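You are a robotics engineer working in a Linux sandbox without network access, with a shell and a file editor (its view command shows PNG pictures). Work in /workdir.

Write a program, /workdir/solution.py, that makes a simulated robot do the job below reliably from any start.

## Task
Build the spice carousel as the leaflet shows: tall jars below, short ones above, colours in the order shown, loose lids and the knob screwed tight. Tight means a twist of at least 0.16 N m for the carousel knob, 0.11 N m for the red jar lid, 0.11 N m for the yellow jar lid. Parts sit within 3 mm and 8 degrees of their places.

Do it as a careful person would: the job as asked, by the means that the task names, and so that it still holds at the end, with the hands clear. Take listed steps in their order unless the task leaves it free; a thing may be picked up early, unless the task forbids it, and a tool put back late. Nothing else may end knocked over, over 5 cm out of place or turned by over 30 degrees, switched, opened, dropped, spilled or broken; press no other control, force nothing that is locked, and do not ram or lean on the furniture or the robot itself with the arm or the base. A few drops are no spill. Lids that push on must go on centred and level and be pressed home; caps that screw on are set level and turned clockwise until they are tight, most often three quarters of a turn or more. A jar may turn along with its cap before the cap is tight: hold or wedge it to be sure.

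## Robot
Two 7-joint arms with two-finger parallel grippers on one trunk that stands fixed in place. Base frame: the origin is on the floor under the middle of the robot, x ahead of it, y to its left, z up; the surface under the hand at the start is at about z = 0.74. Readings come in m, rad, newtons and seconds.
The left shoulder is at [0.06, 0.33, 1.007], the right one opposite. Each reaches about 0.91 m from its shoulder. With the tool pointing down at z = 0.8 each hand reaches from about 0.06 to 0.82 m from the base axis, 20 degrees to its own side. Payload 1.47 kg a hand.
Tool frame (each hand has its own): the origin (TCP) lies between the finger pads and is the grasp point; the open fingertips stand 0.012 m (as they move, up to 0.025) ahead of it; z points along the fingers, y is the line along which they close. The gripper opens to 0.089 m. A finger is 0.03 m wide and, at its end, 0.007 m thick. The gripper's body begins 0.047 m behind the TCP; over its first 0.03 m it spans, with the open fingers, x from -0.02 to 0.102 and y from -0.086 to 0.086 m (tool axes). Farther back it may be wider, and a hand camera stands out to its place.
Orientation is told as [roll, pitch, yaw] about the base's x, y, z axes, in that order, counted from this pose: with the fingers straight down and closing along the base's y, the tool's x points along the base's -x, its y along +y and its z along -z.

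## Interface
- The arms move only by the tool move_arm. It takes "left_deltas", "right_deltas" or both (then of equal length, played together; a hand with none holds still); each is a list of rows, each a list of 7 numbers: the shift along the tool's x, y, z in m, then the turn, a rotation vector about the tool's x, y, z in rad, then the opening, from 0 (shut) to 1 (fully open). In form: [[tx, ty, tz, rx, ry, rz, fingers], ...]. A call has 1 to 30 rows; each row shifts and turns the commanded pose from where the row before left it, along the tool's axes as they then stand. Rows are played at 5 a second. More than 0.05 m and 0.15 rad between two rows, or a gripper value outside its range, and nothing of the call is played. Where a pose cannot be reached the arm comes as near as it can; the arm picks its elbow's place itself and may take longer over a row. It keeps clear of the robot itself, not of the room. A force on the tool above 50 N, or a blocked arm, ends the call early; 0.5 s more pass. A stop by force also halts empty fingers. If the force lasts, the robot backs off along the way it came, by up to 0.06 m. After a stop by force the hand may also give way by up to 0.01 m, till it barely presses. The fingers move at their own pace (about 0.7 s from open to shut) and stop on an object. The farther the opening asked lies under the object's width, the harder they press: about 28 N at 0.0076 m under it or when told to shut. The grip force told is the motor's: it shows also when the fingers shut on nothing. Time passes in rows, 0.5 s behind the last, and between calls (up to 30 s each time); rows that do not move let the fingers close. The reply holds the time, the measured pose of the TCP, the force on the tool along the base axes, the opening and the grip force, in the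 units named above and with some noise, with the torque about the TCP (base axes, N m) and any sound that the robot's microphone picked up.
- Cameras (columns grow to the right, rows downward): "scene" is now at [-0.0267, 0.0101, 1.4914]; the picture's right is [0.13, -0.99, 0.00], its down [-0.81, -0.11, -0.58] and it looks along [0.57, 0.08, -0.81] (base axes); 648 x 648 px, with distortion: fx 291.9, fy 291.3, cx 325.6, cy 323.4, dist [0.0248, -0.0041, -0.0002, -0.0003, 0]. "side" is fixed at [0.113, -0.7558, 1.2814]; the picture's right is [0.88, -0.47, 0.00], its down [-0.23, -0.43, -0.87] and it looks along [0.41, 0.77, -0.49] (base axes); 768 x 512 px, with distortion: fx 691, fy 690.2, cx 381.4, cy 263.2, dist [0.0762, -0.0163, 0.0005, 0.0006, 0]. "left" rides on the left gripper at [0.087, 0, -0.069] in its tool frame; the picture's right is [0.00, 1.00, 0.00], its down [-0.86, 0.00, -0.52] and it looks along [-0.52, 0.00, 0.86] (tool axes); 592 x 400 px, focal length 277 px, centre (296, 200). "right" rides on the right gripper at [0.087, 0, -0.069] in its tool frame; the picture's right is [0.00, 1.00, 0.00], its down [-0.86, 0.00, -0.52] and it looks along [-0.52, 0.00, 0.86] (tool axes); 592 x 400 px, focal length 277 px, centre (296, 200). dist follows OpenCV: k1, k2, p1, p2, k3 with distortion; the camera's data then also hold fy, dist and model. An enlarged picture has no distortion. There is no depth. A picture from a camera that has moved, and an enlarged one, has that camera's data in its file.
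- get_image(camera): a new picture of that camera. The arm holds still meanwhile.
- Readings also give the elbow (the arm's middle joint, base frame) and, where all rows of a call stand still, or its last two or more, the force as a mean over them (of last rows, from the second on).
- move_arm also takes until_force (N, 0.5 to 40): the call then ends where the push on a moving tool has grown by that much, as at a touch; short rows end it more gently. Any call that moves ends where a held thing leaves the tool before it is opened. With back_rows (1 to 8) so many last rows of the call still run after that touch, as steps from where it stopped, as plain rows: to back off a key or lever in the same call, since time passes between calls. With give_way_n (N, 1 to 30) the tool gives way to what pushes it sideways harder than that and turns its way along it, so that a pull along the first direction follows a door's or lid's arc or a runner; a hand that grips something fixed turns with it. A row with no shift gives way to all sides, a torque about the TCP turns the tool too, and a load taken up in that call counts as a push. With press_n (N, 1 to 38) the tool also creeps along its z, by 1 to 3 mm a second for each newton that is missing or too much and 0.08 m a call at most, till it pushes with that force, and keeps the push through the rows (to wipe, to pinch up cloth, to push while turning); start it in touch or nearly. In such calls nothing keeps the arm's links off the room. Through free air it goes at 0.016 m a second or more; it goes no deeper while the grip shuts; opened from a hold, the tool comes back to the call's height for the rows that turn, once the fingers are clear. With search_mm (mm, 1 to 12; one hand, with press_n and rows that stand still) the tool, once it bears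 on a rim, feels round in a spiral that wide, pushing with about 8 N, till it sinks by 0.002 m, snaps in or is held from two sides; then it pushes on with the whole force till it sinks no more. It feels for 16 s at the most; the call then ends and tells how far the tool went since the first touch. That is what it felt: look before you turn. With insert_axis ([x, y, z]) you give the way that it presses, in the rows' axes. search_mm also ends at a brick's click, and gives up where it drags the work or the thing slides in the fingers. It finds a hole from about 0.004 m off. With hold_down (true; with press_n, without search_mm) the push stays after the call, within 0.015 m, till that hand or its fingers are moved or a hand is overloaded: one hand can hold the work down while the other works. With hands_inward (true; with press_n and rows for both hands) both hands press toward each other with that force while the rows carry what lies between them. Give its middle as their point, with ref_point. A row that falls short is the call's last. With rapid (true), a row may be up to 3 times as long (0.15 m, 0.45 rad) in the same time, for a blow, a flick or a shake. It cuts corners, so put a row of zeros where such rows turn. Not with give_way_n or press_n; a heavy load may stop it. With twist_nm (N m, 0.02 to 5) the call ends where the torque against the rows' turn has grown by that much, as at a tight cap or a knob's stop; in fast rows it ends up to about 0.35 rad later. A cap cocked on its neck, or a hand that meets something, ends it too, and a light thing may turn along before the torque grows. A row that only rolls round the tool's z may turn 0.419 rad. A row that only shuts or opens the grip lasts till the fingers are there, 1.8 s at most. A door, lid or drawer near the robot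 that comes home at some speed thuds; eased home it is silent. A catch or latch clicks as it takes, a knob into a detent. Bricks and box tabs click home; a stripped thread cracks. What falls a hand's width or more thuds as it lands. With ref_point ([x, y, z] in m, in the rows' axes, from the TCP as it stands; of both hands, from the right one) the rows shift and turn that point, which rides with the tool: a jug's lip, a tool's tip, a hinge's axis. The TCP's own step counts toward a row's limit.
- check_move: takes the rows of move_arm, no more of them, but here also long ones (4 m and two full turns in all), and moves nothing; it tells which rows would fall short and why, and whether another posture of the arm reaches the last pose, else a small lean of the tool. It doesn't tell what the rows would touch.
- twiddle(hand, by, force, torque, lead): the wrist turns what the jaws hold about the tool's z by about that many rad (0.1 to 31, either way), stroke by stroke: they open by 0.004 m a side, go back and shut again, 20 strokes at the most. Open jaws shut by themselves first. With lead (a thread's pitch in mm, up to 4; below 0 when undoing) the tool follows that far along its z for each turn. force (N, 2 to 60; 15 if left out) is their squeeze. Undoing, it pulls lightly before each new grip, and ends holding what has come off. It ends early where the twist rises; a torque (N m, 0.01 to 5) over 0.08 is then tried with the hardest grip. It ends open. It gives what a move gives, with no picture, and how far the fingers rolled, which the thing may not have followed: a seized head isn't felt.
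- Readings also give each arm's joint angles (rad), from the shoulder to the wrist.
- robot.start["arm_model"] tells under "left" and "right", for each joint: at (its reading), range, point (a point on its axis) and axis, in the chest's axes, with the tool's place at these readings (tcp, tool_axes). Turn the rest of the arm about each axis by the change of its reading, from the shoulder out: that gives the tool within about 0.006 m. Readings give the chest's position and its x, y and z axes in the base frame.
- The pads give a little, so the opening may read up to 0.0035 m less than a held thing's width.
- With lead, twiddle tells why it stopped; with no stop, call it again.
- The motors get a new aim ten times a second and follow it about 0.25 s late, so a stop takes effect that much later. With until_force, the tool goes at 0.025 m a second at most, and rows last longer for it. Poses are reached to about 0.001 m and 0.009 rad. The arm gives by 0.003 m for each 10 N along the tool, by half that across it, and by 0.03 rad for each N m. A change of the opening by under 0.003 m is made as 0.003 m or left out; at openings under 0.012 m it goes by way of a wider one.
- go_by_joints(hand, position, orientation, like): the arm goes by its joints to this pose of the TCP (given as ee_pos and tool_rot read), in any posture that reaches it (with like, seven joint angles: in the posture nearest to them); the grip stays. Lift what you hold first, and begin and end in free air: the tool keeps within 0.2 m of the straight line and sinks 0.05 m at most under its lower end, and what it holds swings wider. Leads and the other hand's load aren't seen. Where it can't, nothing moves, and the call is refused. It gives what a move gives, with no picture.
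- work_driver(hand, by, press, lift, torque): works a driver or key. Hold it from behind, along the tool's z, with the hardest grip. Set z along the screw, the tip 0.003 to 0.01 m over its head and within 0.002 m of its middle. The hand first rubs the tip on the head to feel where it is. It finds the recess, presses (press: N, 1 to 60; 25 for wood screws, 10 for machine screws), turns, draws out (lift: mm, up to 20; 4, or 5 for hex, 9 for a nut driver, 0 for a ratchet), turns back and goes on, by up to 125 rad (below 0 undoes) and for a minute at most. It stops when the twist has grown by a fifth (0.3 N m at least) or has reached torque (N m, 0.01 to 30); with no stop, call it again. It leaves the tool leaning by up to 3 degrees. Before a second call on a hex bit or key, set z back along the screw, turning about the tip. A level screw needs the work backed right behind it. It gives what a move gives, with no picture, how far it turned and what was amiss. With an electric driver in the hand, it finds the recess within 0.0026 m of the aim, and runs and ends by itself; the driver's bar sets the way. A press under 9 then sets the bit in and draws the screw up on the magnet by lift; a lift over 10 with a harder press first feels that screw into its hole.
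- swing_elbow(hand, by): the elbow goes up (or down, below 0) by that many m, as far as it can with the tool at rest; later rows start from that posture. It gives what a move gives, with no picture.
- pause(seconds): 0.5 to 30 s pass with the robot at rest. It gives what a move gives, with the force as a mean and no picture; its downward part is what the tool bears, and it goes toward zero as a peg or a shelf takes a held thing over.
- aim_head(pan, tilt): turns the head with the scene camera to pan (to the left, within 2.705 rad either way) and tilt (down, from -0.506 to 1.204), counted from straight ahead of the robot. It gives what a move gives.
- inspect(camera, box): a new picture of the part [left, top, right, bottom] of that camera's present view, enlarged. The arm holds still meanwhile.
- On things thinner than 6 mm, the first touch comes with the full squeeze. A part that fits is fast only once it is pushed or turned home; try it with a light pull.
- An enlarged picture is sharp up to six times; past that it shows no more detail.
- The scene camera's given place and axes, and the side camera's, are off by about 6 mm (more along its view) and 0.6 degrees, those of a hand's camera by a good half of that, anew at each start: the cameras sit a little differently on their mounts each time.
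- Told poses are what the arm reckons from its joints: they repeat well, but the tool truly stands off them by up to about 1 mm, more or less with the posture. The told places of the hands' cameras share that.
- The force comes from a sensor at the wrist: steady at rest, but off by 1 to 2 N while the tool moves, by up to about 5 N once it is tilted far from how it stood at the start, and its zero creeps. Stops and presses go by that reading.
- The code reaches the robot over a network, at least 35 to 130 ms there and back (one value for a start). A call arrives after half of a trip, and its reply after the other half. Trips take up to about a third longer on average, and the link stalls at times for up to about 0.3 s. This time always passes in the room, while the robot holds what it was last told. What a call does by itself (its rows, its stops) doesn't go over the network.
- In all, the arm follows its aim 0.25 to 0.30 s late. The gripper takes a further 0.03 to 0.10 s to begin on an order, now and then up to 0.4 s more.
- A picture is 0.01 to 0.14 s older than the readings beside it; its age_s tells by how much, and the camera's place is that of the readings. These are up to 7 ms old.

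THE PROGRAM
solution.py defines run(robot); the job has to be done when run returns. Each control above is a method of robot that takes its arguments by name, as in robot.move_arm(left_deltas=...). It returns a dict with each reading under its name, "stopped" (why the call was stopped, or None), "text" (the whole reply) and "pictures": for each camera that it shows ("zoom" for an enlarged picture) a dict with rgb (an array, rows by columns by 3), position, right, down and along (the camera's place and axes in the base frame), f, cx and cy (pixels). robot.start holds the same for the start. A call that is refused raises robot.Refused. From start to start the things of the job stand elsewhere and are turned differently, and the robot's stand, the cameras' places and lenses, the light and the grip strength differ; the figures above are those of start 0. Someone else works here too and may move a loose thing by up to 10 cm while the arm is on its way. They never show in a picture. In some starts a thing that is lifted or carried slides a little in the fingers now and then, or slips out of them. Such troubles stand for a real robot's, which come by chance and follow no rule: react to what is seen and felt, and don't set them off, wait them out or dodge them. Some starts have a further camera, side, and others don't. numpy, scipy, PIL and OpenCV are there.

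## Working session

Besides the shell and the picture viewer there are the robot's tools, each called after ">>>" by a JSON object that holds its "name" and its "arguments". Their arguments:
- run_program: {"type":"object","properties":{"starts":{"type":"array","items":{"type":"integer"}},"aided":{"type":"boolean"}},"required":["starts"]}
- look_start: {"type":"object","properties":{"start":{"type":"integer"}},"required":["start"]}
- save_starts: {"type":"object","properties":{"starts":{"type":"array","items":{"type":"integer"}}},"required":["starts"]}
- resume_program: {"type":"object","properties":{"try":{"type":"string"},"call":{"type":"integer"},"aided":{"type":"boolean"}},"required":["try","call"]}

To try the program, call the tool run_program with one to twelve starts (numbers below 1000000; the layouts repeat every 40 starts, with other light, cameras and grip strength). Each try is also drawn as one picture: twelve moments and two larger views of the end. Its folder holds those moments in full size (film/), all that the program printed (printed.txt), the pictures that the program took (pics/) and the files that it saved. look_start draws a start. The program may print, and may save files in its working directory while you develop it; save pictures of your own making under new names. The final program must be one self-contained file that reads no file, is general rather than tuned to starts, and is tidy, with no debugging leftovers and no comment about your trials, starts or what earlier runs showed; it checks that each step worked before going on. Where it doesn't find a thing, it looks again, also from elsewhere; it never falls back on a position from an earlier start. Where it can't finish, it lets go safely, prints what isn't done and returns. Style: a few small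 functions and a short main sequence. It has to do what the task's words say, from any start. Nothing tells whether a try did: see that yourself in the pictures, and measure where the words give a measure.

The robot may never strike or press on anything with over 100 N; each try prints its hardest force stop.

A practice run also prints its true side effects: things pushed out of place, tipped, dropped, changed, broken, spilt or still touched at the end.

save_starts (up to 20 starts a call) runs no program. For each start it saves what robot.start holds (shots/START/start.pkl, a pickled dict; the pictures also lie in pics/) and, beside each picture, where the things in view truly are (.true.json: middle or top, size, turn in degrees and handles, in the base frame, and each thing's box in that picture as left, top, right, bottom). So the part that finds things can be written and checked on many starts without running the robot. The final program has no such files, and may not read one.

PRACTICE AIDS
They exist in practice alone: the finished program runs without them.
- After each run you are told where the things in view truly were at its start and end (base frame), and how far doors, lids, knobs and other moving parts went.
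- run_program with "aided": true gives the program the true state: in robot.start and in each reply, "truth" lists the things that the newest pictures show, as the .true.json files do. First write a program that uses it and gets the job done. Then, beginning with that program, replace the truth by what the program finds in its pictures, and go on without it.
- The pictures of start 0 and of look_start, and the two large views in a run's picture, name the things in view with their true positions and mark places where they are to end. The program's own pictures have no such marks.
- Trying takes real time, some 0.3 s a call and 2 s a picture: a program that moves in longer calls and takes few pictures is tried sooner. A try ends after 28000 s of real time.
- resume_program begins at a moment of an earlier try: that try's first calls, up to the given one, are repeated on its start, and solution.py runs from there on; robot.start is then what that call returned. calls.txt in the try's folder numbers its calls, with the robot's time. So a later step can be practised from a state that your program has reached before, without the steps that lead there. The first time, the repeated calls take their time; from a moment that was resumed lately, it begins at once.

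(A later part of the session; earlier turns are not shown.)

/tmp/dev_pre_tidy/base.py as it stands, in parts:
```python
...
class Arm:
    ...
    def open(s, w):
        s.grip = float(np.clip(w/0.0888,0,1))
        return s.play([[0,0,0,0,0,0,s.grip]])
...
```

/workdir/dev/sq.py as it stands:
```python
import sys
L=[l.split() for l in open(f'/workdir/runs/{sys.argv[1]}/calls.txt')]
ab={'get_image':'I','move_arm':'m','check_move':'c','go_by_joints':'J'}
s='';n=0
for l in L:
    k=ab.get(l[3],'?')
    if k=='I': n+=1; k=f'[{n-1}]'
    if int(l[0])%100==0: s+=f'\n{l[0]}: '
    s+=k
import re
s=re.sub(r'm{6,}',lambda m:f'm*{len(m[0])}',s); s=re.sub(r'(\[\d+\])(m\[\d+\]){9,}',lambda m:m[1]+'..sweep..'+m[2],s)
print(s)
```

```bash
cd /workdir/dev; sed -n 1,408p p4.py
```

```text
# ---------------------------------------------------------------- the job

ROD_TOP = 0.171
HEIGHTS = {"ring": 0.018, "lower tray": 0.026, "sleeve": 0.056, "upper tray": 0.126, "knob": 0.156}  # on the foot
THREADS = {"lid": (0.003, 0.003), "knob": (0.00125, 0.0075)}       # pitch, and depth from set on to seated
LEAST_TURN = {"lid": 6.15, "knob": 33.0}                           # what comes tight sooner isn't seated
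TIGHT = 0.2
TRIES = 6


def sits_at(thing, place):
    return np.linalg.norm(thing.p - place) < 0.005 and thing.tilt < 0.15


def install(bench, thing, seat, fall=0.0):
    """Brings a part to its seat in the carousel, lets go, and checks that it sits there."""
    def place():
        return seat.ghost(thing).p - fall * UP, seat.base.R if thing.is_jar else thing.R

    if not sits_at(thing, place()[0]):
        release(bench, arm := bring(bench, thing, seat))
        views = [arm.look()]
        if thing.is_jar:
            check_carousel(bench, views)
        thing.place(*place())
        if thing.is_jar and not shows_jar(bench, thing, views, 0.72):
            raise Trouble(f"the {thing} isn't in its pocket")
        if abs(refit(bench, thing, views)) > 0.005 or not sits_at(thing, place()[0]):
            raise Trouble(f"the {thing} doesn't sit in its place")
    thing.place(*place())
    bench.loose.remove(thing)
    bench.built.append(thing)


def thread_on(bench, part, height):
    """Puts a part on the rod. The ring slides down the last bit, since the rod leaves the hand no room there."""
    fall = 0.019 * (part.kind == "ring")
    seat = Seat(bench.foot, (height + fall) * UP, ROD_TOP - height - fall, holds=1 if part.kind == "ring" else 2)
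    install(bench, part, seat, fall)


def make_room(bench):
    """Moves away the low parts that the carousel would hem in as it grows."""
    bulk = np.vstack([Shape.circle(bench.foot.p, 0.082, z)[0][::2] for z in np.arange(0.03, 0.19, 0.012)])
    for thing in [t for t in bench.loose if not t.kind.endswith(("tray", "tall")) and bench.tried[t] < 2]:
        near = bench.obstacles(fixed=[thing], points=[bulk])
        if not any(stances(arm, hold, thing, hold.width + 0.016, near) for hold in HOLDS[thing.kind] for arm in bench.arms):
            bench.tried[thing] += 1
            set_aside(bench, thing)


def pocket(tray, jar):
    return Seat(tray, POCKET_CIRCLE * level(COLOURS.index(jar.colour) * np.pi / 3) + 0.005 * UP, slack=0.0025)


def ways_round(bench, tray, angle):
    """Ways to swing a jar, and with it the tray, by this angle."""
    near, around, found = bench.obstacles(), bench.obstacles(without=[tray, *tray.riders]), []
    for jar, arm in product(tray.riders, bench.arms):
        for hold in HOLDS[jar.kind][:4]:
            key = arm, hold, jar, round(3 * bearing(jar.p - tray.p))
            for start in stances(arm, hold, jar, hold.width + 0.009, near):
                poses = [swung(start.pose, tray.p, angle * t) for t in (1, 0.5)]
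                cost, blockers = around.judge(arm, poses, hold.width)
                cost += start.cost + arm.strain(raised(poses[0], 0.05)) + 0.2 * arm.is_parked + 2 * bench.tried[key]
                found += [(cost, key, start.pose)] * int(cost < np.inf and not blockers + start.blockers)
    return sorted(found, key=lambda way: way[0])


def turn_tray(bench, tray, angle, within):
    """Turns a tray on the rod by swinging one of its jars round."""
    goal = bearing(tray.R[:, 0]) + angle
    for _ in range(9):
        rest = wrap(goal - bearing(tray.R[:, 0]))
        if abs(rest) < within:
            return
        steps = [rest / np.ceil(abs(rest) / most) for most in (1.35, 0.6)]
        step, options = next(((s, options) for s in steps if (options := ways_round(bench, tray, s))), (0, []))
        if not options:
            break
        _, bench.plan, pose = options[0]
        arm, hold, jar, _ = bench.plan
        log("turn", round(step, 3), "by", jar, arm.name, HOLDS[jar.kind].index(hold))  #D
        check_carousel(bench, [hover(bench, arm, pose)], jar)
        path = [swung(pose, tray.p, step * t) for t in (0, 0.5, 1)]
        insist(arm.reaches([*path, raised(path[2], 0.05)]))
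        straddle(arm, jar, hold.like(jar, pose), hold.width + 0.008)
        arm.grip(hold.width)
        arm.play(arc(arm.pose, tray.p, step + 0.015 * np.sign(step)))
        tray.place(tray.p, rot(step * UP) @ tray.R)
        release(bench, arm)
        check_carousel(bench, [arm.look()])
    raise Trouble("the tray doesn't turn as it should")


def turn_to_face(tray, point, thing):
    """The turn that brings a point of the tray round towards a thing, as far as it stays in easy reach."""
    front = bearing([0.06, 0.2 * np.sign(thing.p[1]), 0] - tray.p)
    return wrap(front + np.clip(wrap(bearing(thing.p - tray.p) - front), -0.4, 0.4) - bearing(point - tray.p))


def add_jar(bench, tray, jars):
    """Stands the handiest of the jars in its pocket. The tray is turned so that no jar is carried over another."""
    def seated(jar):
        return sits_at(jar, pocket(tray, jar).ghost(jar).p)

    def turn(jar):
        return turn_to_face(tray, pocket(tray, jar).ghost(jar).p, jar)

    def cost(jar):
        easiest = min([way.cost for way in ways(bench, jar, pocket(tray, jar))], default=np.inf)
        return -1 if seated(jar) else easiest + 2 * (abs(turn(jar)) > 0.75)

    for stray in [t for t in bench.loose if t.is_jar and not t.is_down and not seated(t)]:
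        set_aside(bench, stray)
    waiting = [jar for jar in jars if jar in bench.loose]
    if not tray.riders and not any(map(seated, waiting)):     # any pocket will do for the first
        sixths = round(turn(min(waiting, key=lambda jar: jar.tilt)) / (np.pi / 3))
        tray.place(tray.p, tray.R @ rot(sixths * np.pi / 3 * UP))
    costs = {jar: cost(jar) for jar in waiting}
    jar = min(waiting, key=costs.get)
    log("costs", *(f"{j.colour} {c:.2f}" for j, c in costs.items()))  #D
    if costs[jar] > 1.5 and tray.riders:
        jar = min(waiting, key=lambda jar: abs(turn(jar)))
        turn_tray(bench, tray, turn(jar), 0.4)
    install(bench, jar, pocket(tray, jar))
    tray.riders.append(jar)
    bench.placed.add(jar)


def put_back(bench):
    while bench.lost:
        add_jar(bench, bench.top, bench.lost)


def check_jars(bench):
    """Looks whether all jars still stand in the top tray, and puts back those that don't."""
    count_jars(bench)
    if bench.lost:
        resurvey(bench)
        put_back(bench)


def set_lid(bench, tray, jar, lid):
    """Sets a lid level on its jar."""
    seat = Seat(jar, (jar.shape.height - 0.009) * UP, holds=4)
    if lid.is_upturned and lid.tilt < 0.3:
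        turn_over(bench, lid)
    if lid.is_down:
        turn_tray(bench, tray, turn_to_face(tray, jar.p, lid), 0.4)
    release(bench, arm := bring(bench, lid, seat))
    lid.place(seat.ghost(lid).p, jar.R)
    view, others = arm.look(), [t for t in bench.built if t is not jar]
    shares = [fit([t.moved(t.p, t.R)], [view], BUILT_IN, others)[0] for t in (lid, jar)]
    log("   lid on?", np.round(np.array(shares) / bench.typical, 2))  #D
    if shares[0] < max(0.45 * bench.typical, shares[1]):
        raise Trouble(f"the lid doesn't sit on the {jar}")
    jar.kind = jar.kind.split()[-1]
    bench.loose.remove(lid)


def stroke_start(arm, thing, start, width):
    """Takes the open fingers round a lid or knob to where a stroke starts, as deep as it has gone by now."""
    pitch, depth = THREADS[thing.kind]
    arm.opening, pose = width + 0.005, raised(start, -np.clip(thing.turned / (2 * np.pi) * pitch, 0, depth))
    arm.play([arm.pose] + arc(arm.pose, thing.p, wrap(heading_of(pose[1]) - heading_of(arm.pose[1])), step=0.14))
    arm.settle_at(pose, 0.0007)
    arm.opening = 0.0


def stroke(arm, thing, angle, step, width, **options):
    """Turns a lid or knob clockwise by an angle and lets go. Returns whether the twist stopped it, and that twist."""
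    heading, lead = heading_of(arm.pose[1]), THREADS[thing.kind][0] / (2 * np.pi)
    stopped = arm.play([arm.pose] + arc(arm.pose, thing.p, -angle, -angle * lead, step), expect_stop=True, **options)
    arm.check_grip(width)
    thing.turned += wrap(heading - heading_of(arm.pose[1]))
    twist = arm.twist(thing.p)
    arm.fingers(width + 0.005)
    log("   stroke", round(thing.turned, 2), round(angle, 2), stopped, round(twist - arm.twist(thing.p), 3), arm["ft_force"], round(arm.pose[0][2], 4)) if stopped or abs(angle) < 0.26 or abs(twist - arm.twist(thing.p)) > 0.06 else 0  #D
    return stopped, twist - arm.twist(thing.p)


def screw(arm, thing, start, sweep, width):
    """Turns a lid or knob till it is tight: in whole strokes while it runs freely, then in short and slow ones."""
    pitch, depth = THREADS[thing.kind]
    lead, firm, snug = pitch / (2 * np.pi), 0, False
    while firm < 2:
        if thing.turned * lead > depth + 0.004:
            thing.turned = 0.0
            raise Trouble(f"the {thing} doesn't come tight")
        stroke_start(arm, thing, start, width)
        angle, step, limit = (0.25, 0.03, 0.26) if snug else (sweep, 0.11, 0.14)
        stopped, twist = stroke(arm, thing, angle, step, width, twist_nm=limit)
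        firm = (firm + (stopped or twist > TIGHT)) * snug
        snug = stopped or twist > 0.08
    log("tight after", round(thing.turned, 2))  #D
    if thing.turned < LEAST_TURN[thing.kind]:
        while thing.turned > -1:
            stroke_start(arm, thing, swung(start, thing.p, -sweep), width)
            stroke(arm, thing, -sweep, 0.08, width)
        thing.turned = 0.0
        raise Trouble(f"the {thing} stuck before it was seated")


def gather_crew(bench, tray, jar, lid):
    """Chooses how the two hands will work on a jar's lid, clears their room and turns the jar to them."""
    for _ in range(5):
        obstacles = bench.obstacles(without=[tray, *tray.riders])
        if not (options := crews(bench.arms, tray, jar, lid_on(jar, lid), obstacles, bench.tried)):
            break
        crew = options[0]
        log("crew", round(crew.cost, 2), crew.turner.name, "turn", round(crew.turn, 2), "hold", HOLDS["lid"].index(crew.hold), "sweep", round(crew.sweep, 2), *crew.blockers)  #D
        if not crew.blockers:
            turn_tray(bench, tray, crew.turn, 0.06)
            return crew
        set_aside(bench, crew.blockers[0], None, [hand_skin(backed_off(crew.steady, d), OPEN) for d in (0, 0.05, 0.1)])
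    raise Trouble(f"no way for two hands to work on the {jar}")


def lid_on(jar, lid):
    """The lid, placed level as it is set on the jar."""
    lid.place(jar.at(jar.shape.height - 0.0095), np.eye(3))
    return lid


def steady(bench, crew, jar):
    """Takes hold of a jar from the side, as it stands in its pocket."""
    jar.place(jar.middle - jar.shape.height / 2 * UP, np.eye(3))
    grip = min(STEADYING[jar.kind], key=lambda g: np.linalg.norm(g.R[:, 2] - crew.steady[1][2]))
    arm, pose = crew.holder, grip.like(jar, crew.steady)
    arm.opening = 0.06
    bench.approach(arm, backed_off(pose, 0.11))
    insist(arm.reaches([pose]))
    arm.settle_at(backed_off(pose, 0.05), 0.001)
    seen, across = jar.moved(jar.p, jar.R), pose[1][:, 1]
    share = fit([seen], [arm.look()], BUILT_IN, [t for t in bench.things if t is not jar])[0]
    log("   steady sees", round(share / bench.typical, 2), (seen.p - jar.p) * 1000, seen.R[:2, 2])  #D
    if share < 0.45 * bench.typical:
        raise Trouble(f"the {jar} isn't where it should be")
    pose = shifted(pose, (seen.middle - jar.middle) @ across * across)
    arm.opening = 0.053
    arm.settle_at(backed_off(pose, 0.03), 0.0007)
    if arm.touch(pose):
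        raise Trouble(f"the hand met something on its way to the {jar}")
    arm.settle_at(pose, 0.0007)
    if jar.kind == "short":                                   # only on the pocket's rim do the fingers clear the lid
        arm.fingers(0.046)
        if not arm.play(line(pose, raised(pose, -0.022), split=22), expect_stop=True, until_force=4):
            raise Trouble(f"the hand doesn't find the rim round the {jar}")
        arm.go(raised(arm.pose, 0.0012))                      # lets the tray come level again
        log("   rim", bool(arm.readings["stopped"]), round((arm.pose[0][2] - pose[0][2]) * 1000, 1), arm["ft_force"], arm.gap)  #D
    arm.grip(0.042)
    log("   steadied", arm.gap, arm["ft_force"], arm.pose[0])  #D


def screw_lid(bench, tray, jar, lid):
    """Screws a jar's lid tight, while the other hand holds the jar."""
    crew = gather_crew(bench, tray, jar, lid)
    turner, holder, bench.plan = crew.turner, crew.holder, crew.key
    bench.park(turner)
    try:
        steady(bench, crew, jar)
        turner.opening = OPEN
        bench.approach(turner, bench.clear_above(turner, raised(crew.start, 0.04)))
        check_carousel(bench, [turner.look()], jar)
        start = crew.hold.like(lid_on(jar, lid), crew.start)
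        insist(turner.reaches([start, swung(start, lid.p, -crew.sweep)]))
        straddle(turner, lid, start, 0.048)
        screw(turner, lid, start, crew.sweep, 0.043)
    finally:
        if not turner.is_parked:
            release(bench, turner)
            bench.park(turner)
        if np.linalg.norm(holder.pose[0] - jar.middle) < 0.08:
            holder.fingers(0.05)
            holder.go(backed_off(holder.pose, 0.11))
    check_carousel(bench, [holder.look()], jar)
    bench.park(holder)


def align(bench, lower, upper):
    """Turns the upper tray till each colour stands over its own."""
    for _ in range(5):
        bench.plan = arm = min(bench.arms, key=lambda arm: arm.is_parked + 2 * bench.tried[arm])
        view = face_carousel(bench, arm, 1.3, 0.16, 0.2)
        for tray in (lower, upper):
            refit(bench, tray, [view])
        offset = wrap(bearing(lower.R[:, 0]) - bearing(upper.R[:, 0]))
        log("offset", round(offset, 3))  #D
        if abs(offset) < 0.025:
            return
        turn_tray(bench, upper, offset, 0.02)
    raise Trouble("the trays don't stay in line")


def set_knob(bench, knob):
    """Sets the knob on the rod and starts its thread."""
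    arm = bring(bench, knob, Seat(bench.foot, (HEIGHTS["knob"] + 0.0075) * UP, 0.0075, holds=3))
    arm.play(arc(arm.pose, bench.foot.p, -0.3))
    release(bench, arm)
    bench.loose.remove(knob)
    bench.built.append(knob)


def screw_knob(bench, knob):
    """Screws the knob tight, in strokes as long as the arm allows."""
    obstacles, options = bench.obstacles(without=[knob]), []
    for key in product(bench.arms, HOLDS["knob"][:3]):
        arm, hold = key
        poses = [hold.tool(knob, spin) for spin in SPINS]
        costs = [obstacles.judge(arm, [raised(pose, h) for h in (0, -0.008)], 0.04)[0] + arm.strain(raised(pose, 0.04))
                 for pose in poses]
        cost, k, sweep = best_stroke(np.array(costs) / 8, (3, 6, 9, 11)[:max(4 - int(bench.tried[key]), 1)])
        options.append((cost + 0.02 * (arm.is_parked + bench.tried[key]), key, poses[k], sweep))
    cost, bench.plan, start, sweep = min(options, key=lambda option: option[0])
    if cost == np.inf:
        raise Trouble("no way to turn the knob")
    arm, hold = bench.plan
    log("knob", arm.name, HOLDS["knob"].index(hold), sweep)  #D
    check_carousel(bench, [hover(bench, arm, start, 0.04)])
    knob.place(knob.p, np.eye(3))
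    start = hold.like(knob, start)
    insist(arm.reaches([swung(start, knob.p, -sweep * t) for t in (0, 0.3, 0.6, 1, 0.6, 0.3, 0)]))
    straddle(arm, knob, start, hold.width + 0.01)
    screw(arm, knob, start, sweep, hold.width)
    release(bench, arm)


def let_go(bench):
    """Puts back what a hand still holds, and takes both hands out of the way."""
    for arm in sorted(bench.arms, key=lambda arm: arm.load is not None):
        if arm.load and arm.gap > arm.hold.width - 0.005:
            arm.go(bench.clear_above(arm, arm.pose))
            bench.travel(arm, raised(arm.origin, 0.03))
            arm.touch(arm.origin)
        if arm.load or not arm.is_parked:
            release(bench, arm)
        bench.park(arm)


def withdraw(bench):
    """Leaves the work with the hands clear."""
    for _ in range(TRIES):
        with suppress(Trouble, Replan):
            return let_go(bench)


def attempt(bench, step, *parts):
    """Does a step. If something goes wrong, it clears the hands, looks over the table and starts afresh."""
    troubles, upset = 0, False
    for _ in range(6 * TRIES):
        try:
            if upset or any(arm.load for arm in bench.arms):
                let_go(bench)
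            if upset:
                resurvey(bench)
            upset, bench.plan = False, None
            put_back(bench)
            step(bench, *parts)
            return True
        except Replan:
            log("Replan")  #D
            bench.tried[bench.plan] += 1
        except Trouble as trouble:
            print(f"Trouble: {trouble}")
            bench.tried[bench.plan] += 0.4
            troubles, upset, bench.plan = troubles + 1, True, None
            if troubles == TRIES:
                break
    return False


def kit():
    """The loose parts that the leaflet lists."""
    return ([Thing(kind, "wood") for kind in ("knob", "tray", "tray")] + [Thing("ring", "white"), Thing("sleeve", "white")]
            + [Thing("lid", colour) for colour in ("yellow", "red", "red")]
            + [Thing("open tall" if colour in ("red", "yellow") else "tall", colour) for colour in COLOURS]
            + [Thing("open short" if colour == "red" else "short", colour) for colour in COLOURS])


def leaflet_steps(bench):
    """The steps in the leaflet's order: each a name, a function and its parts."""
    def parts(name):
        return sorted((t for t in bench.loose if name in str(t)), key=lambda t: -t.p[1])

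    def lid_steps(name, tray, lid):
        jar, = parts(name)
        return [(f"{jar.colour} lid of the {name.split()[-1]} jar", step, tray, jar, lid) for step in (set_lid, screw_lid)]

    lower_tray, upper_tray = parts("tray")
    return [("glide ring", thread_on, *parts("ring"), HEIGHTS["ring"]),
            ("lower tray", make_room),
            ("lower tray", thread_on, lower_tray, HEIGHTS["lower tray"]),
            *[("tall jars", add_jar, lower_tray, parts("tall"))] * 6,
            *lid_steps("yellow open tall", lower_tray, *parts("yellow lid")),
            *lid_steps("red open tall", lower_tray, parts("red lid")[0]),
            ("tall jars", check_jars),
            ("sleeve", thread_on, *parts("sleeve"), HEIGHTS["sleeve"]),
            ("upper tray", thread_on, upper_tray, HEIGHTS["upper tray"]),
            *[("short jars", add_jar, upper_tray, parts("short"))] * 6,
            *lid_steps("red open short", upper_tray, parts("red lid")[1]),
            ("short jars", check_jars),
            ("colours over each other", align, lower_tray, upper_tray),
            ("knob", set_knob, *parts("knob")),
            ("knob", screw_knob, *parts("knob")),
            ("last check of the colours", align, lower_tray, upper_tray)]
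```

```bash
cd /workdir/dev; for s in 226 227 228 229 231; do echo == $s; python3 sq.py 078_start$s; done | cut -c1-420; ls ../runs/078_start227/film
```

```text
== 226
[0][1]m[2]mm[3]..sweep..m[13]JJcm[14]mJcm[15]cm*7cmm[16]m*8[17]mJcm[18]mJcm[19]cm*7cmm[20]m*8[21]mJcm[22]cmmmm
100: mmmcm[23]m*7[24]mJJcm[25]cmmmmmcmm[26]m*8[27]mJcm[28]cm*7[29]mJJcmm[30]cm*7cmm[31]m*8[32]mJcm[33]cm*9[34]mJc
200: m[35]cm*10[36]mJcm[37]cmmmmcmm[38]m*8[39]mJcm[40]cm*7[41]mJcm[42]cm*6cm[43]m*8[44]mJcm[45]cm*8[46]mJcm[47]cmmmm
300: mcmm[48]m*6[49]mJcm[50]cm*9[51]mJcm[52]cm*10[53]mJJcm[54]cm*7cmm[55]m*8[56]mJcm[57]cm*7[58]mJJcmcm[59]mmmmmJ
400: cmm[60]cm*44Jmm[61]mJJcm[62]cm*7[63]mJJcm[64]cm*10Jm[65]m[66]m[67]m[68]m[69]m[70]m[71]
500: m[72]m[73]m[74]m[75]m[76]JJcm[77]mJJcm[78]mJcm[79]cm*8cm[80]m*8[81]mJcm[82]cm*10[83]mJJcmcm[84]mmmJcmm[85]cm*19
600: m*30Jmm[86]mJJcm[87]mJJcm[88]mJcm[89]mJcm[90]cmmmcmm[91]m*8[92]mJcm[93]mJcm[94]cmmmmmcmm[95]m*7
700: m[96]mJcm[97]cm*7cmm[98]m*6[99]mJcm[100]cm*9[101]mJcm[102]cmmmmcmm[103]m*8[104]mJcm[105]cm*7[106]mJcm[107]cm*6cmm[108]mmmmm
800: mmm[109]mJcm[110]cm*10[111]mJcm[112]mJcm[113]mJcm[114]cm*7cmm[115]m*7[116]mJcm[117]cm*7cmm[118]m*6[119]mJcm[120]cm*7[121]mJcm[122]c
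900: m*7cmm[123]m*8[124]mJcm[125]cm*8[126]mJcm[127]cmmmmmcm[128]m*8[129]mJcm[130]cm*9[131]mJcm[132]cm*7cmm[133]m*8[134]
1000: mJcm[135]cm*9[136]mJJcmcm[137]m*8Jcm[138]cm*46Jmm[139]mJJcm[140]mJJcm[141]m
1100: Jcm[142]mJcm[143]cm*9[144]mJcm[145]mJcm[146]mJcm[147]mJcm[148]mJcm[149]cm*6cmm[150]m*10Jcm[151]cm*29
1200: m*100
1300: mmJcm[152]mmmmJ
== 227
[0][1]..sweep..m[13]JJcm[14]mJcm[15]cm*6cmm[16]m*7[17]mJcm[18]mJcm[19]cm*6cmm[20]m*8[21]mJcm[22]cmmmmmcmm
100: [23]m*8[24]mJcm[25]cmmmmcmm[26]m*8[27]mJcmm[28]cm*9[29]mJcm[30]cm*7[31]mJcm[32]cm*6cm[33]m*8[34]mJcm[35]cm*6
200: mmmm[36]mJcm[37]cm*6cm[38]m*8[39]mJcm[40]cm*9[41]mJcm[42]cm*7cmm[43]m*7[44]mJcm[45]cm*11[46]mJcm[47]cmmmmcm
300: [48]m*8[49]mJcm[50]cm*7[51]mJJcm[52]cmmmmcm[53]m*8[54]mJcm[55]cm*9[56]mJcmcmm[57]mmmmmJcmm[58]cm*18
400: m*58Jmm[59]mJJcm[60]cm*10[61]mJcm[62]cm*7cm[63]mmmm
500: mmmm[64]mJJcmcm[65]mmmmJcmm[66]cm*66Jmm[67]mJJcm[68]m
600: JJcm[69]mJcmm[70]mJcm[71]cmmmcmm[72]m*8[73]mJcm[74]mJcm[75]cm*9cm[76]m*8[77]mJcm[78]cm*7cmm[79]m*8[80]mJcm[81]cmmm
700: m*6[82]mJcm[83]cm*7cmm[84]m*6[85]mJcm[86]cm*9[87]mJcm[88]cmmmmmcmm[89]m*8[90]mJcm[91]cm*10[92]mJcm[93]cm*6
800: mmmm[94]mJcm[95]cm*7cmm[96]m*8[97]mJcm[98]cmmmmcmm[99]m*6[100]mJcm[101]cm*9[102]mJcm[103]cm*7[104]mJcm[105]cmmmmmcmm[106]mmm
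900: mmmmm[107]mJcm[108]cm*9[109]mJcm[110]cm*7[111]mJcm[112]cm*7cmm[113]m*8[114]m*8[115]m*8[116]m*13Jm[117]m[118]m[119]
1000: m[120]m[121]m[122]m[123]m[124]m[125]m[126]m[127]m[128]JJcm[129]mJJcm[130]mJcm[131]cm*7cmm[132]m*8[133]m*11Jm[134]..sweep..m[145]JJcm[146]mJJc
1100: m[147]mJcm[148]cm*7cm[149]m*7[150]mJcm[151]cm*11[152]mJJcmcm[153]m*6Jcm[154]cm*37
1200: m*12Jmm[155]mJJcm[156]mJJcm[157]mJcm[158]mJcm[159]cm*7[160]mJcm[161]mJJcm[162]mJcm[163]mJcm[164]mJcm[165]cm*7cmmm[166]m*10JJcm
1300: [167]cm*98
1400: m*28Jcm[168]mmmmJ
== 228
[0][1]..sweep..m[13]JJcm[14]mJcm[15]cm*6cmm[16]m*8[17]mJJcm[18]mJcm[19]cm*7cmm[20]m*7[21]mJcmm[22]cmmmmm
100: mmcmm[23]m*7[24]mJcm[25]cm*10[26]mJcm[27]cm*7cm[28]m*7[29]mJcm[30]cm*10[31]mJcm[32]cm*7cm[33]m*8[34]mJc
200: m[35]cm*10[36]mJcm[37]cm*8cmm[38]m*6[39]mJcm[40]cm*10[41]mJcm[42]cm*6cmmmmmJm[43]..sweep..m[54]J
300: Jcmm[55]mJJcm[56]mJJcm[57]mJcm[58]mJcm[59]cm*6cmm[60]m*7[61]mJcm[62]cm*7cmm[63]m*8[64]mJcmm[65]cm*10[66]mJcm[67]cmmmm
400: mmmcm[68]m*8[69]mJcm[70]cm*11[71]mJcm[72]cm*9[73]mJcm[74]cm*8[75]mJJcm[76]cm*7cm[77]m*8[78]mJJcm[79]cmmm
500: m*8[80]mJJcmcmmm[81]mmmmmJcm[82]cm*71
600: mmmmmJmm[83]mJJcmm[84]cm*10[85]mJcm[86]cmmmmcm[87]m*6[88]m*7[89]mJcm[90]cm*10[91]mJJcmcm[92]mmmmJcmm[93]cm*9
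700: m*53Jmm[94]mJJcm[95]mJJcm[96]mJcm[97]mJcm[98]cmJJcm[99]mJcm[100]cmJcm[101]mJc
800: m[102]cm*7cmm[103]m*8[104]mJJcm[105]mJcm[106]cm*7cmm[107]m*8[108]mJcm[109]cm*7cmm[110]m*8[111]mJcm[112]cm*11[113]m
900: Jcmm[114]cm*7cmm[115]m*8[116]mJcm[117]cm*10[118]mJcm[119]cm*7cmm[120]m*8[121]mJcm[122]cm*6[123]mJcm[124]cm*7cmm[125]m
1000: m*7[126]mJcm[127]cm*9[128]mJcm[129]cm*7cmm[130]m*6[131]mJcm[132]cm*9[133]mJcm[134]cm*7cmm[135]m*6[136]mJcm[137]cm*6
1100: mmm[138]mJcm[139]cm*9[140]mJcm[141]cm*10[142]mJcm[143]cm*8cm[144]m*7[145]mJcm[146]cm*10[147]mJcmcm[148]m*7Jcm[149]cmm
1200: m*57Jmm[150]mJJcm[151]mJJcm[152]mJcm[153]mJcm[154]cm*9[155]mJcm[156]m
1300: Jcmm[157]mJcm[158]mJcm[159]mJcm[160]cmJcm[161]mJcm[162]mJcm[163]cmmmmcmm[164]m*8[165]mJcm[166]mJcm[167]cm*6cmm[168]m*10Jcm[169]cm*10
1400: m*100
1500: m*17Jcm[170]mmmmJ
== 229
[0][1]..sweep..m[13]JJcm[14]mJcm[15]cm*7cmm[16]m*8[17]mJJcm[18]mJcm[19]cm*8cm[20]m*8[21]mJcm[22]cmmmm
100: mmcmm[23]m*8[24]mJcm[25]cm*10[26]mJcm[27]cm*6cmm[28]m*8[29]mJcm[30]cm*9[31]mJcm[32]cm*7cm[33]m*8[34]mJ
200: cm[35]cm*10[36]mJcm[37]cmmmmmcm[38]m*7[39]mJcm[40]cm*9[41]mJcm[42]cmmmmcm[43]m*8[44]mJcm[45]cm*11[46]mJcm[47]mJ
300: cm[48]mJcm[49]cm*11Jm[50]..sweep..m[61]JJcm[62]mJJcm[63]mJJcm[64]mJcm[65]mJcm[66]cmmmmcmm[67]m*8[68]mJcm[69]cmmmm
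400: cm[70]m*6[71]mJcm[72]cm*10[73]mJcm[74]cm*9[75]mJcm[76]cmmmmcm[77]m*8[78]mJcm[79]cm*8[80]mJcmcm[81]mmmmmJcm[82]cmmm
500: m*44Jmm[83]mJJcm[84]cm*10[85]mJcm[86]cm*7[87]mJcm[88]cmmmmcm[89]m*7
600: m[90]mJcm[91]cm*6[92]mJcmcmmm[93]m*6Jcmm[94]cm*48Jmm[95]mJJcm[96]mJJcm[97]
700: mJcmm[98]mJcm[99]cm*6cmm[100]m*8[101]mJcm[102]mJcm[103]cm*7cmm[104]m*8[105]mJcm[106]cm*7cmm[107]m*6[108]mJcm[109]mJcm[110]mJcm
800: [111]cm*8cmm[112]m*8[113]mJJcm[114]cm*7cmm[115]m*8[116]mJJcm[117]cm*12[118]mJcm[119]cm*6cmm[120]m*8[121]mJcm[122]
900: cm*7[123]mJcm[124]cmmmmmcmm[125]m*8[126]mJcm[127]cm*7[128]mJcmm[129]cm*7cmm[130]m*8[131]mJcm[132]cm*10[133]mJcm[134]cmmm
1000: mmmmcmm[135]m*8[136]mJcm[137]cm*7[138]mJcm[139]cm*10[140]mJcm[141]cm*7cm[142]m*8[143]mJcmcmm[144]m*9Jcmm[145]cmmmm
1100: m*45Jmm[146]mJJcm[147]mJJcm[148]mJcm[149]mJcm[150]cm*10[151]mJcm[152]cm*10[153]
1200: mJcm[154]mJcm[155]mJcm[156]mJcm[157]mJcm[158]cmmmmcmmmmmJm[159]..sweep..m[170]JJcm[171]mJJcm[172]mJJcm[173]mJcm[174]mJcm[175]mJcm[176]cmmmmcm
1300: mm[177]m*10Jcm[178]cm*82
1400: m*37Jcm[179]mmmmJ
== 231
[0][1]..sweep..m[13]JJcm[14]mJcm[15]cm*6cmm[16]m*6[17]mJcm[18]mJcm[19]cm*9cmm[20]m*8[21]mJcm[22]cm*6
100: mcm[23]m*8[24]mJcm[25]cm*8[26]mJcm[27]cm*7cmm[28]m*8[29]mJcm[30]cm*9[31]mJcm[32]cm*7cm[33]m*8[34]mJcm[35]
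200: cm*10[36]mJcm[37]cm*7cm[38]m*8[39]mJcm[40]cm*10[41]mJcm[42]mJcm[43]mJcm[44]cm*6cmm[45]mmmmm[46]mJcm[47]mJcm[48]mJcm
300: [49]cmmmmcmm[50]m*8[51]mJcm[52]cm*7cm[53]m*7[54]mJcm[55]cm*9[56]mJcm[57]cm*7cm[58]m*8[59]mJcmm[60]cm*7[61]m
400: Jcm[62]cm*10[63]mJcm[64]cm*9[65]mJcm[66]cmmmmmcm[67]m*8[68]mJcm[69]cm*12[70]mJJcmcm[71]m*7Jcm[72]cm*6
500: m*32Jmm[73]mJJcm[74]cm*10[75]mJcm[76]mJm[77]..sweep..m[88]JJcm[89]mJJcm[90]mJcm
600: [91]mJcm[92]mJcm[93]cm*7cm[94]m*8[95]mJcm[96]cm*7[97]mJJcmcmm[98]mmmJcmm[99]cm*37
700: mmmJmm[100]mJJcm[101]mJJcm[102]mJcm[103]mJcm[104]cm*6cmm[105]m*8[106]mJcm[107]mJcm[108]cmmmmcmm[109]m*10[110]mJcm[111]cm*7cmm[112]mmmm
800: mmm[113]m*8[114]m*8[115]m*13Jm[116]..sweep..m[127]JJcm[128]cmmmmcmm[129]m*7[130]m*8[131]mJcm[132]cmmm
900: mcmm[133]m*8[134]mJcm[135]cm*9[136]mJcm[137]cm*11[138]mJcm[139]cmmmmcmm[140]m*8[141]mJcm[142]cm*7[143]mJcm[144]cmmmmmcmm[145]
1000: m*8[146]mJcm[147]cm*6[148]mJcm[149]cm*7cmm[150]m*8[151]mJcm[152]cm*11[153]mJcm[154]cm*7cmm[155]m*8[156]mJcm[157]cmm
1100: m*8[158]mJcm[159]cm*7cmm[160]m*6[161]mJcm[162]cm*7[163]mJJcmcm[164]m*6Jcmm[165]cm*33
1200: m*17Jmm[166]mJJcm[167]mJJcm[168]mJcm[169]mJcm[170]cm*10[171]mJcm[172]mJcm[173]mJcm[174]mJcm[175]mJcm[176]cmmmmmcmmm[177]m*9
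1300: mJJcm[178]cm*84Jcm[179]mJcm[180]
1400: cm*11[181]mJcm[182]cm*10[183]mJcm[184]mmmmJ
00_0s.png
01_79s.png
02_135s.png
03_225s.png
04_347s.png
05_537s.png
06_737s.png
07_957s.png
08_1181s.png
09_1459s.png
10_1793s.png
11_2201s.png
```

```bash
cd /workdir/dev; cat v.py; cat > low.py <<'E'
import glob,cv2,numpy as np,os,re,subprocess
ims=[]
for d in sorted(glob.glob('/workdir/runs/078_start*')):
    L=[l.split()[3] for l in open(d+'/calls.txt')]
    fs=sorted(glob.glob(d+'/pics/*.png'),key=lambda f:int(os.path.basename(f).split('_')[0]))
    n=-1;run=0;long=[];pend=False
    for k in L:
        if k=='move_arm': run+=1
        else:
            if run>=30: pend=True
            run=0
        if k=='get_image':
            n+=1
            if pend: long.append(n); pend=False
    off=len(fs)-(n+1)
    print(d[-3:],long,off)
    f=fs[long[1]+1+off]
    im=cv2.resize(cv2.imread(f)[0:330,130:462],(310,308),interpolation=cv2.INTER_AREA); cv2.putText(im,d[-3:],(3,14),0,.5,(255,255,255)); ims.append(im)
cv2.imwrite('/workdir/b.png',np.vstack([np.hstack(ims[i:i+4]) for i in range(0,len(ims),4)]))
E
python3 low.py
```

```text
import sys,glob,cv2,numpy as np,os
ims=[];run=None
for a in sys.argv[1:]:
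    if '_' in a: run=a; fs=[f for f in sorted(glob.glob(f'/workdir/runs/{run}/pics/*.png'),key=lambda f:int(os.path.basename(f).split('_')[0])) if not os.path.basename(f).startswith('000')]; continue
    im=cv2.resize(cv2.imread(fs[int(a)]),(414,280),interpolation=cv2.INTER_AREA); cv2.putText(im,f'{run} {a}',(3,14),0,.45,(255,255,255)); ims.append(im)
while len(ims)%3: ims.append(ims[0]*0)
cv2.imwrite('/workdir/a.png',np.vstack([np.hstack(ims[i:i+3]) for i in range(0,len(ims),3)]))
221 [59, 69, 117, 130] 4
222 [78, 88, 138, 154] 4
223 [63, 75, 123, 143] 4
224 [65, 73, 119, 135] 4
225 [56, 68, 120, 133] 4
226 [61, 86, 139, 152] 4
227 [59, 67, 155, 168] 4
228 [83, 94, 150, 170] 4
229 [83, 95, 146, 179] 4
230 [61, 71, 121, 135] 4
231 [73, 100, 166, 179] 4
232 [59, 69, 117, 135] 4
```

View /workdir/b.png

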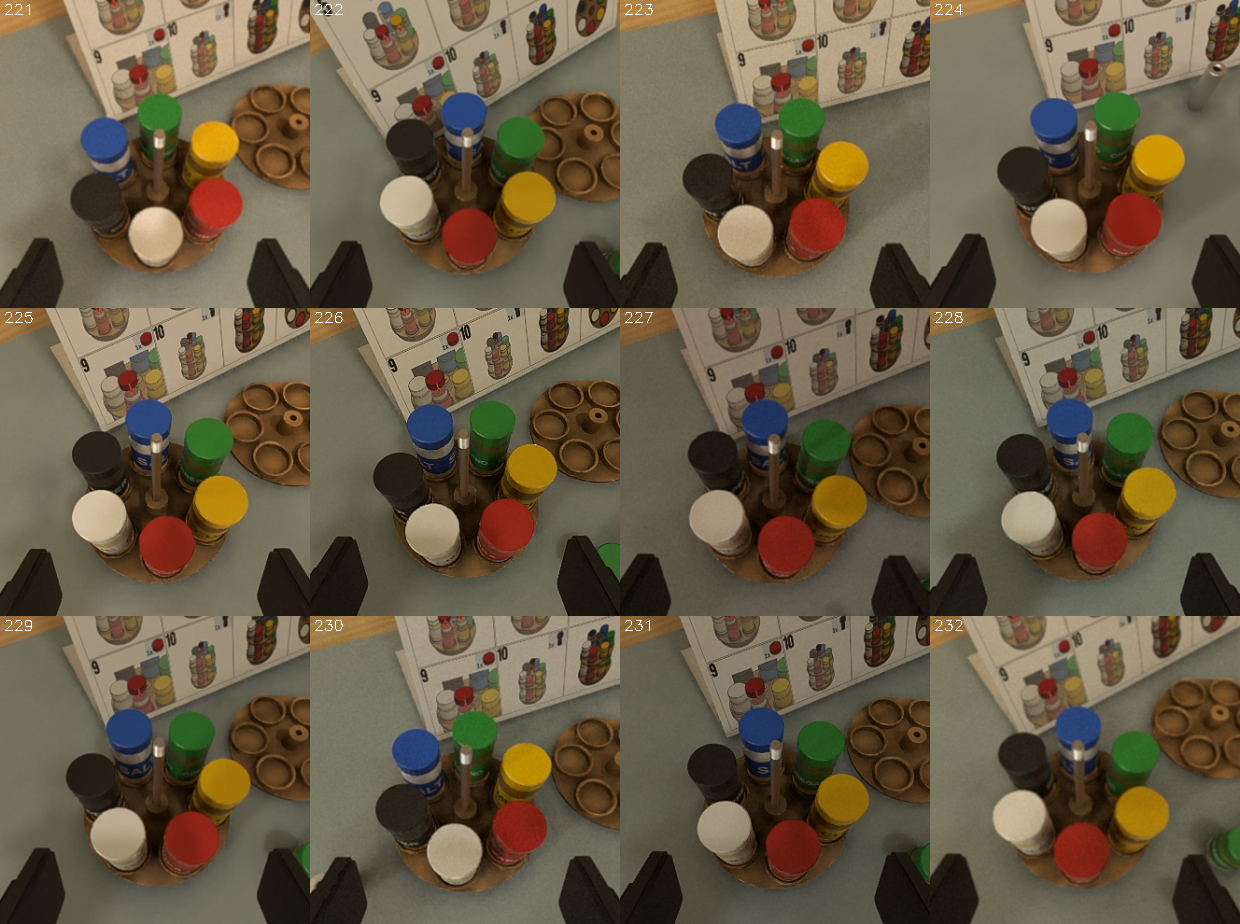

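```bash
cd /workdir/dev; python3 v.py 078_start226 62 64 79 078_start227 113 116 133 078_start228 42 58 59 078_start229 49 65 158 078_start231 76 112 115; cp ../a.png ../b.png; python3 v.py 078_start227 112 114 115 130 131 132 147 148 149 078_start231 113 114 129 078_start229 174 175 176
```

```text
(no output)
```

View /workdir/b.png

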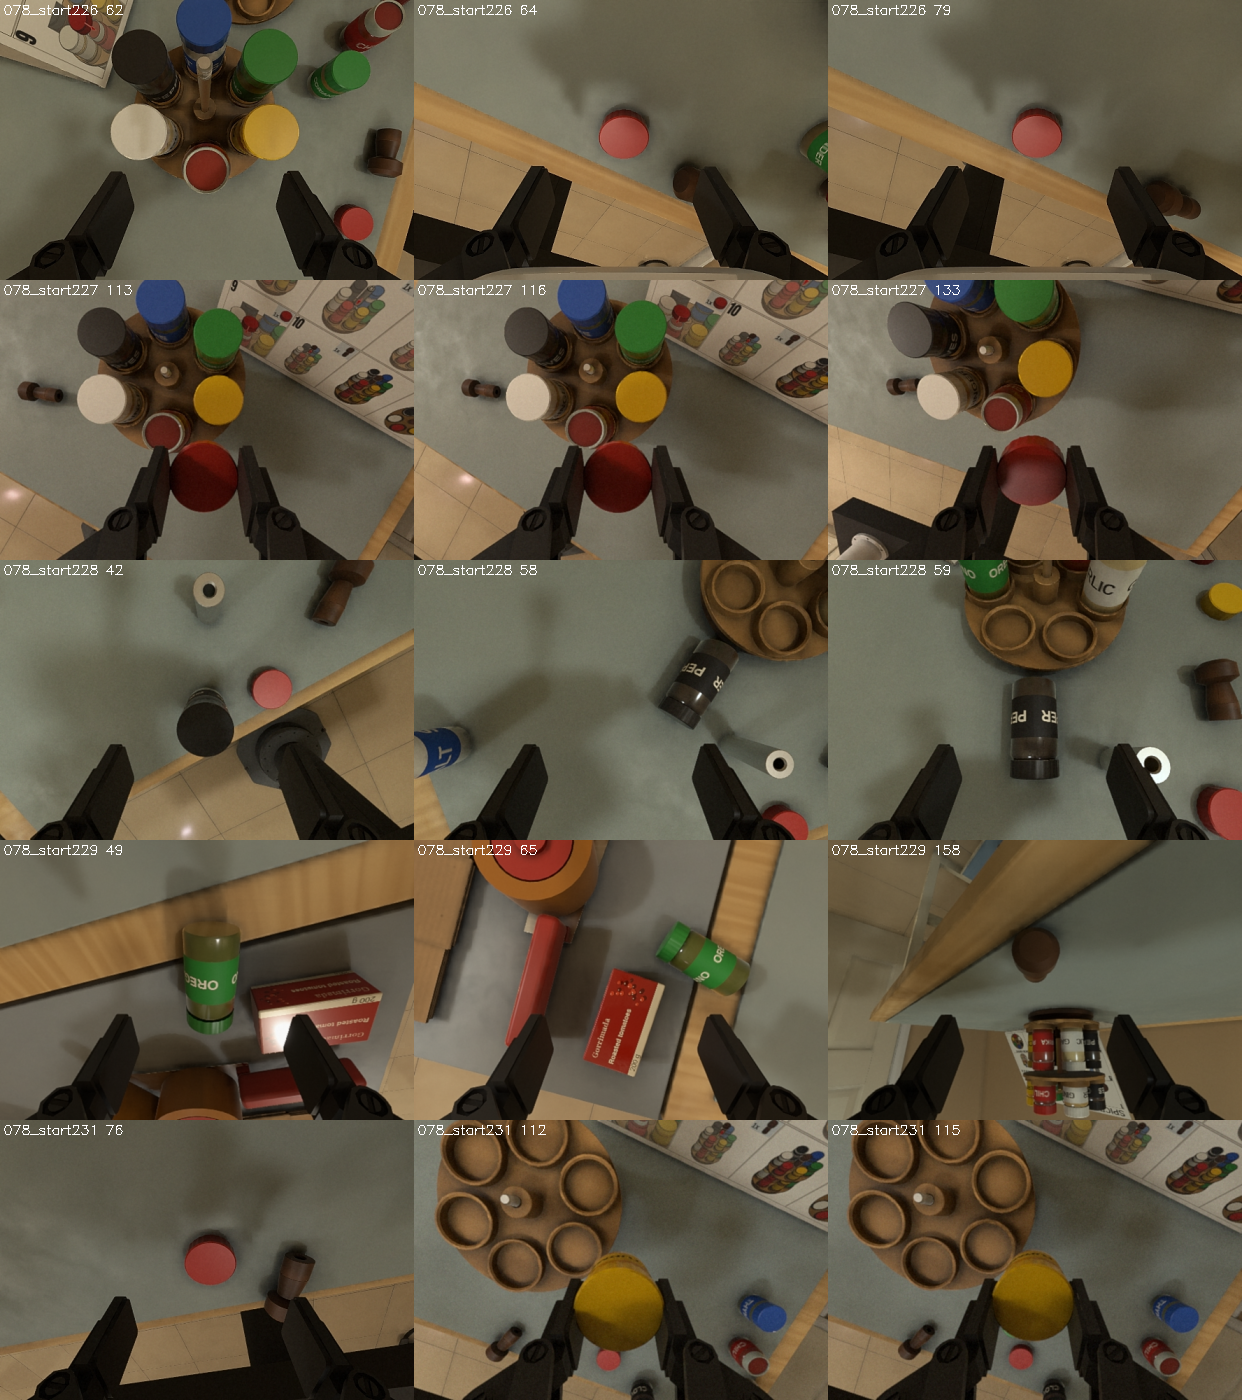

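View /workdir/a.png

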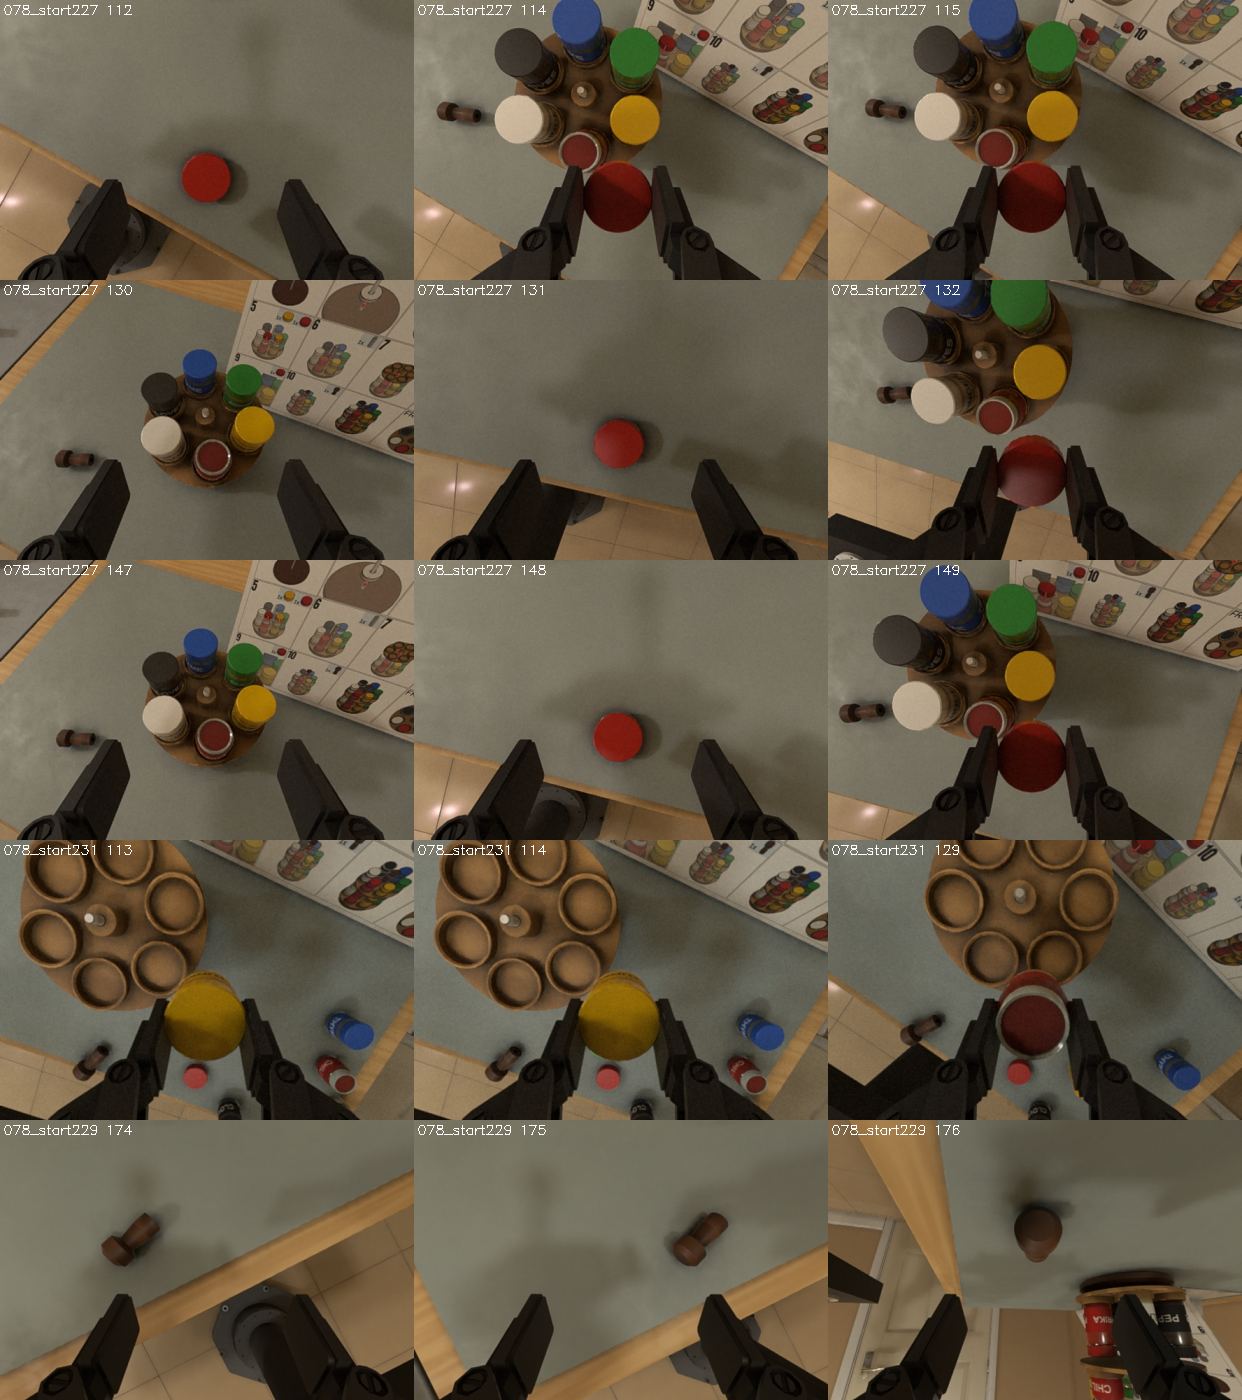

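```bash
cd /workdir; cmp solution.py runs/078_start232/solution.py && echo "identical to the file that was run"; grep -nE "open\(|pickle|imwrite|imread|np\.load|truth|#D|[^.a-z_]log\(|start [0-9]|trial|earlier" solution.py; grep -nE "^(import|from) " solution.py; echo; grep -n "#" solution.py | sed 's/.*#/#/' | cut -c1-130 | head -80
```

```text
identical to the file that was run
2:from collections import Counter, namedtuple
3:from contextlib import suppress
4:from copy import copy
5:from itertools import islice, product
7:import cv2
8:import numpy as np
9:from scipy.spatial.distance import cdist
10:from scipy.spatial.transform import Rotation

# anticlockwise from above
# ---------------------------------------------------------------- models of the parts and the hand
# ---------------------------------------------------------------- seeing
# how freely a fit may shift and turn a part
# seen aslant, a lying jar covers more than its width
# upside down is least likely
# ---------------------------------------------------------------- the arms
# ---------------------------------------------------------------- planning
# by each box of the hand
# under a load, which may slide in the fingers
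# ---------------------------------------------------------------- the bench
# x, y, heading, tilt
# ---------------------------------------------------------------- looking
# a picture tells least along its line of sight
# ---------------------------------------------------------------- choosing how
# ---------------------------------------------------------------- handling
# it has caught already
# what the hand will hold hides the rod
# ---------------------------------------------------------------- the job
# on the foot
# pitch, and depth from set on to seated
# what comes tight sooner isn't seated
# any pocket will do for the first
# only on the pocket's rim do the fingers clear the lid
# lets the tray come level again
```

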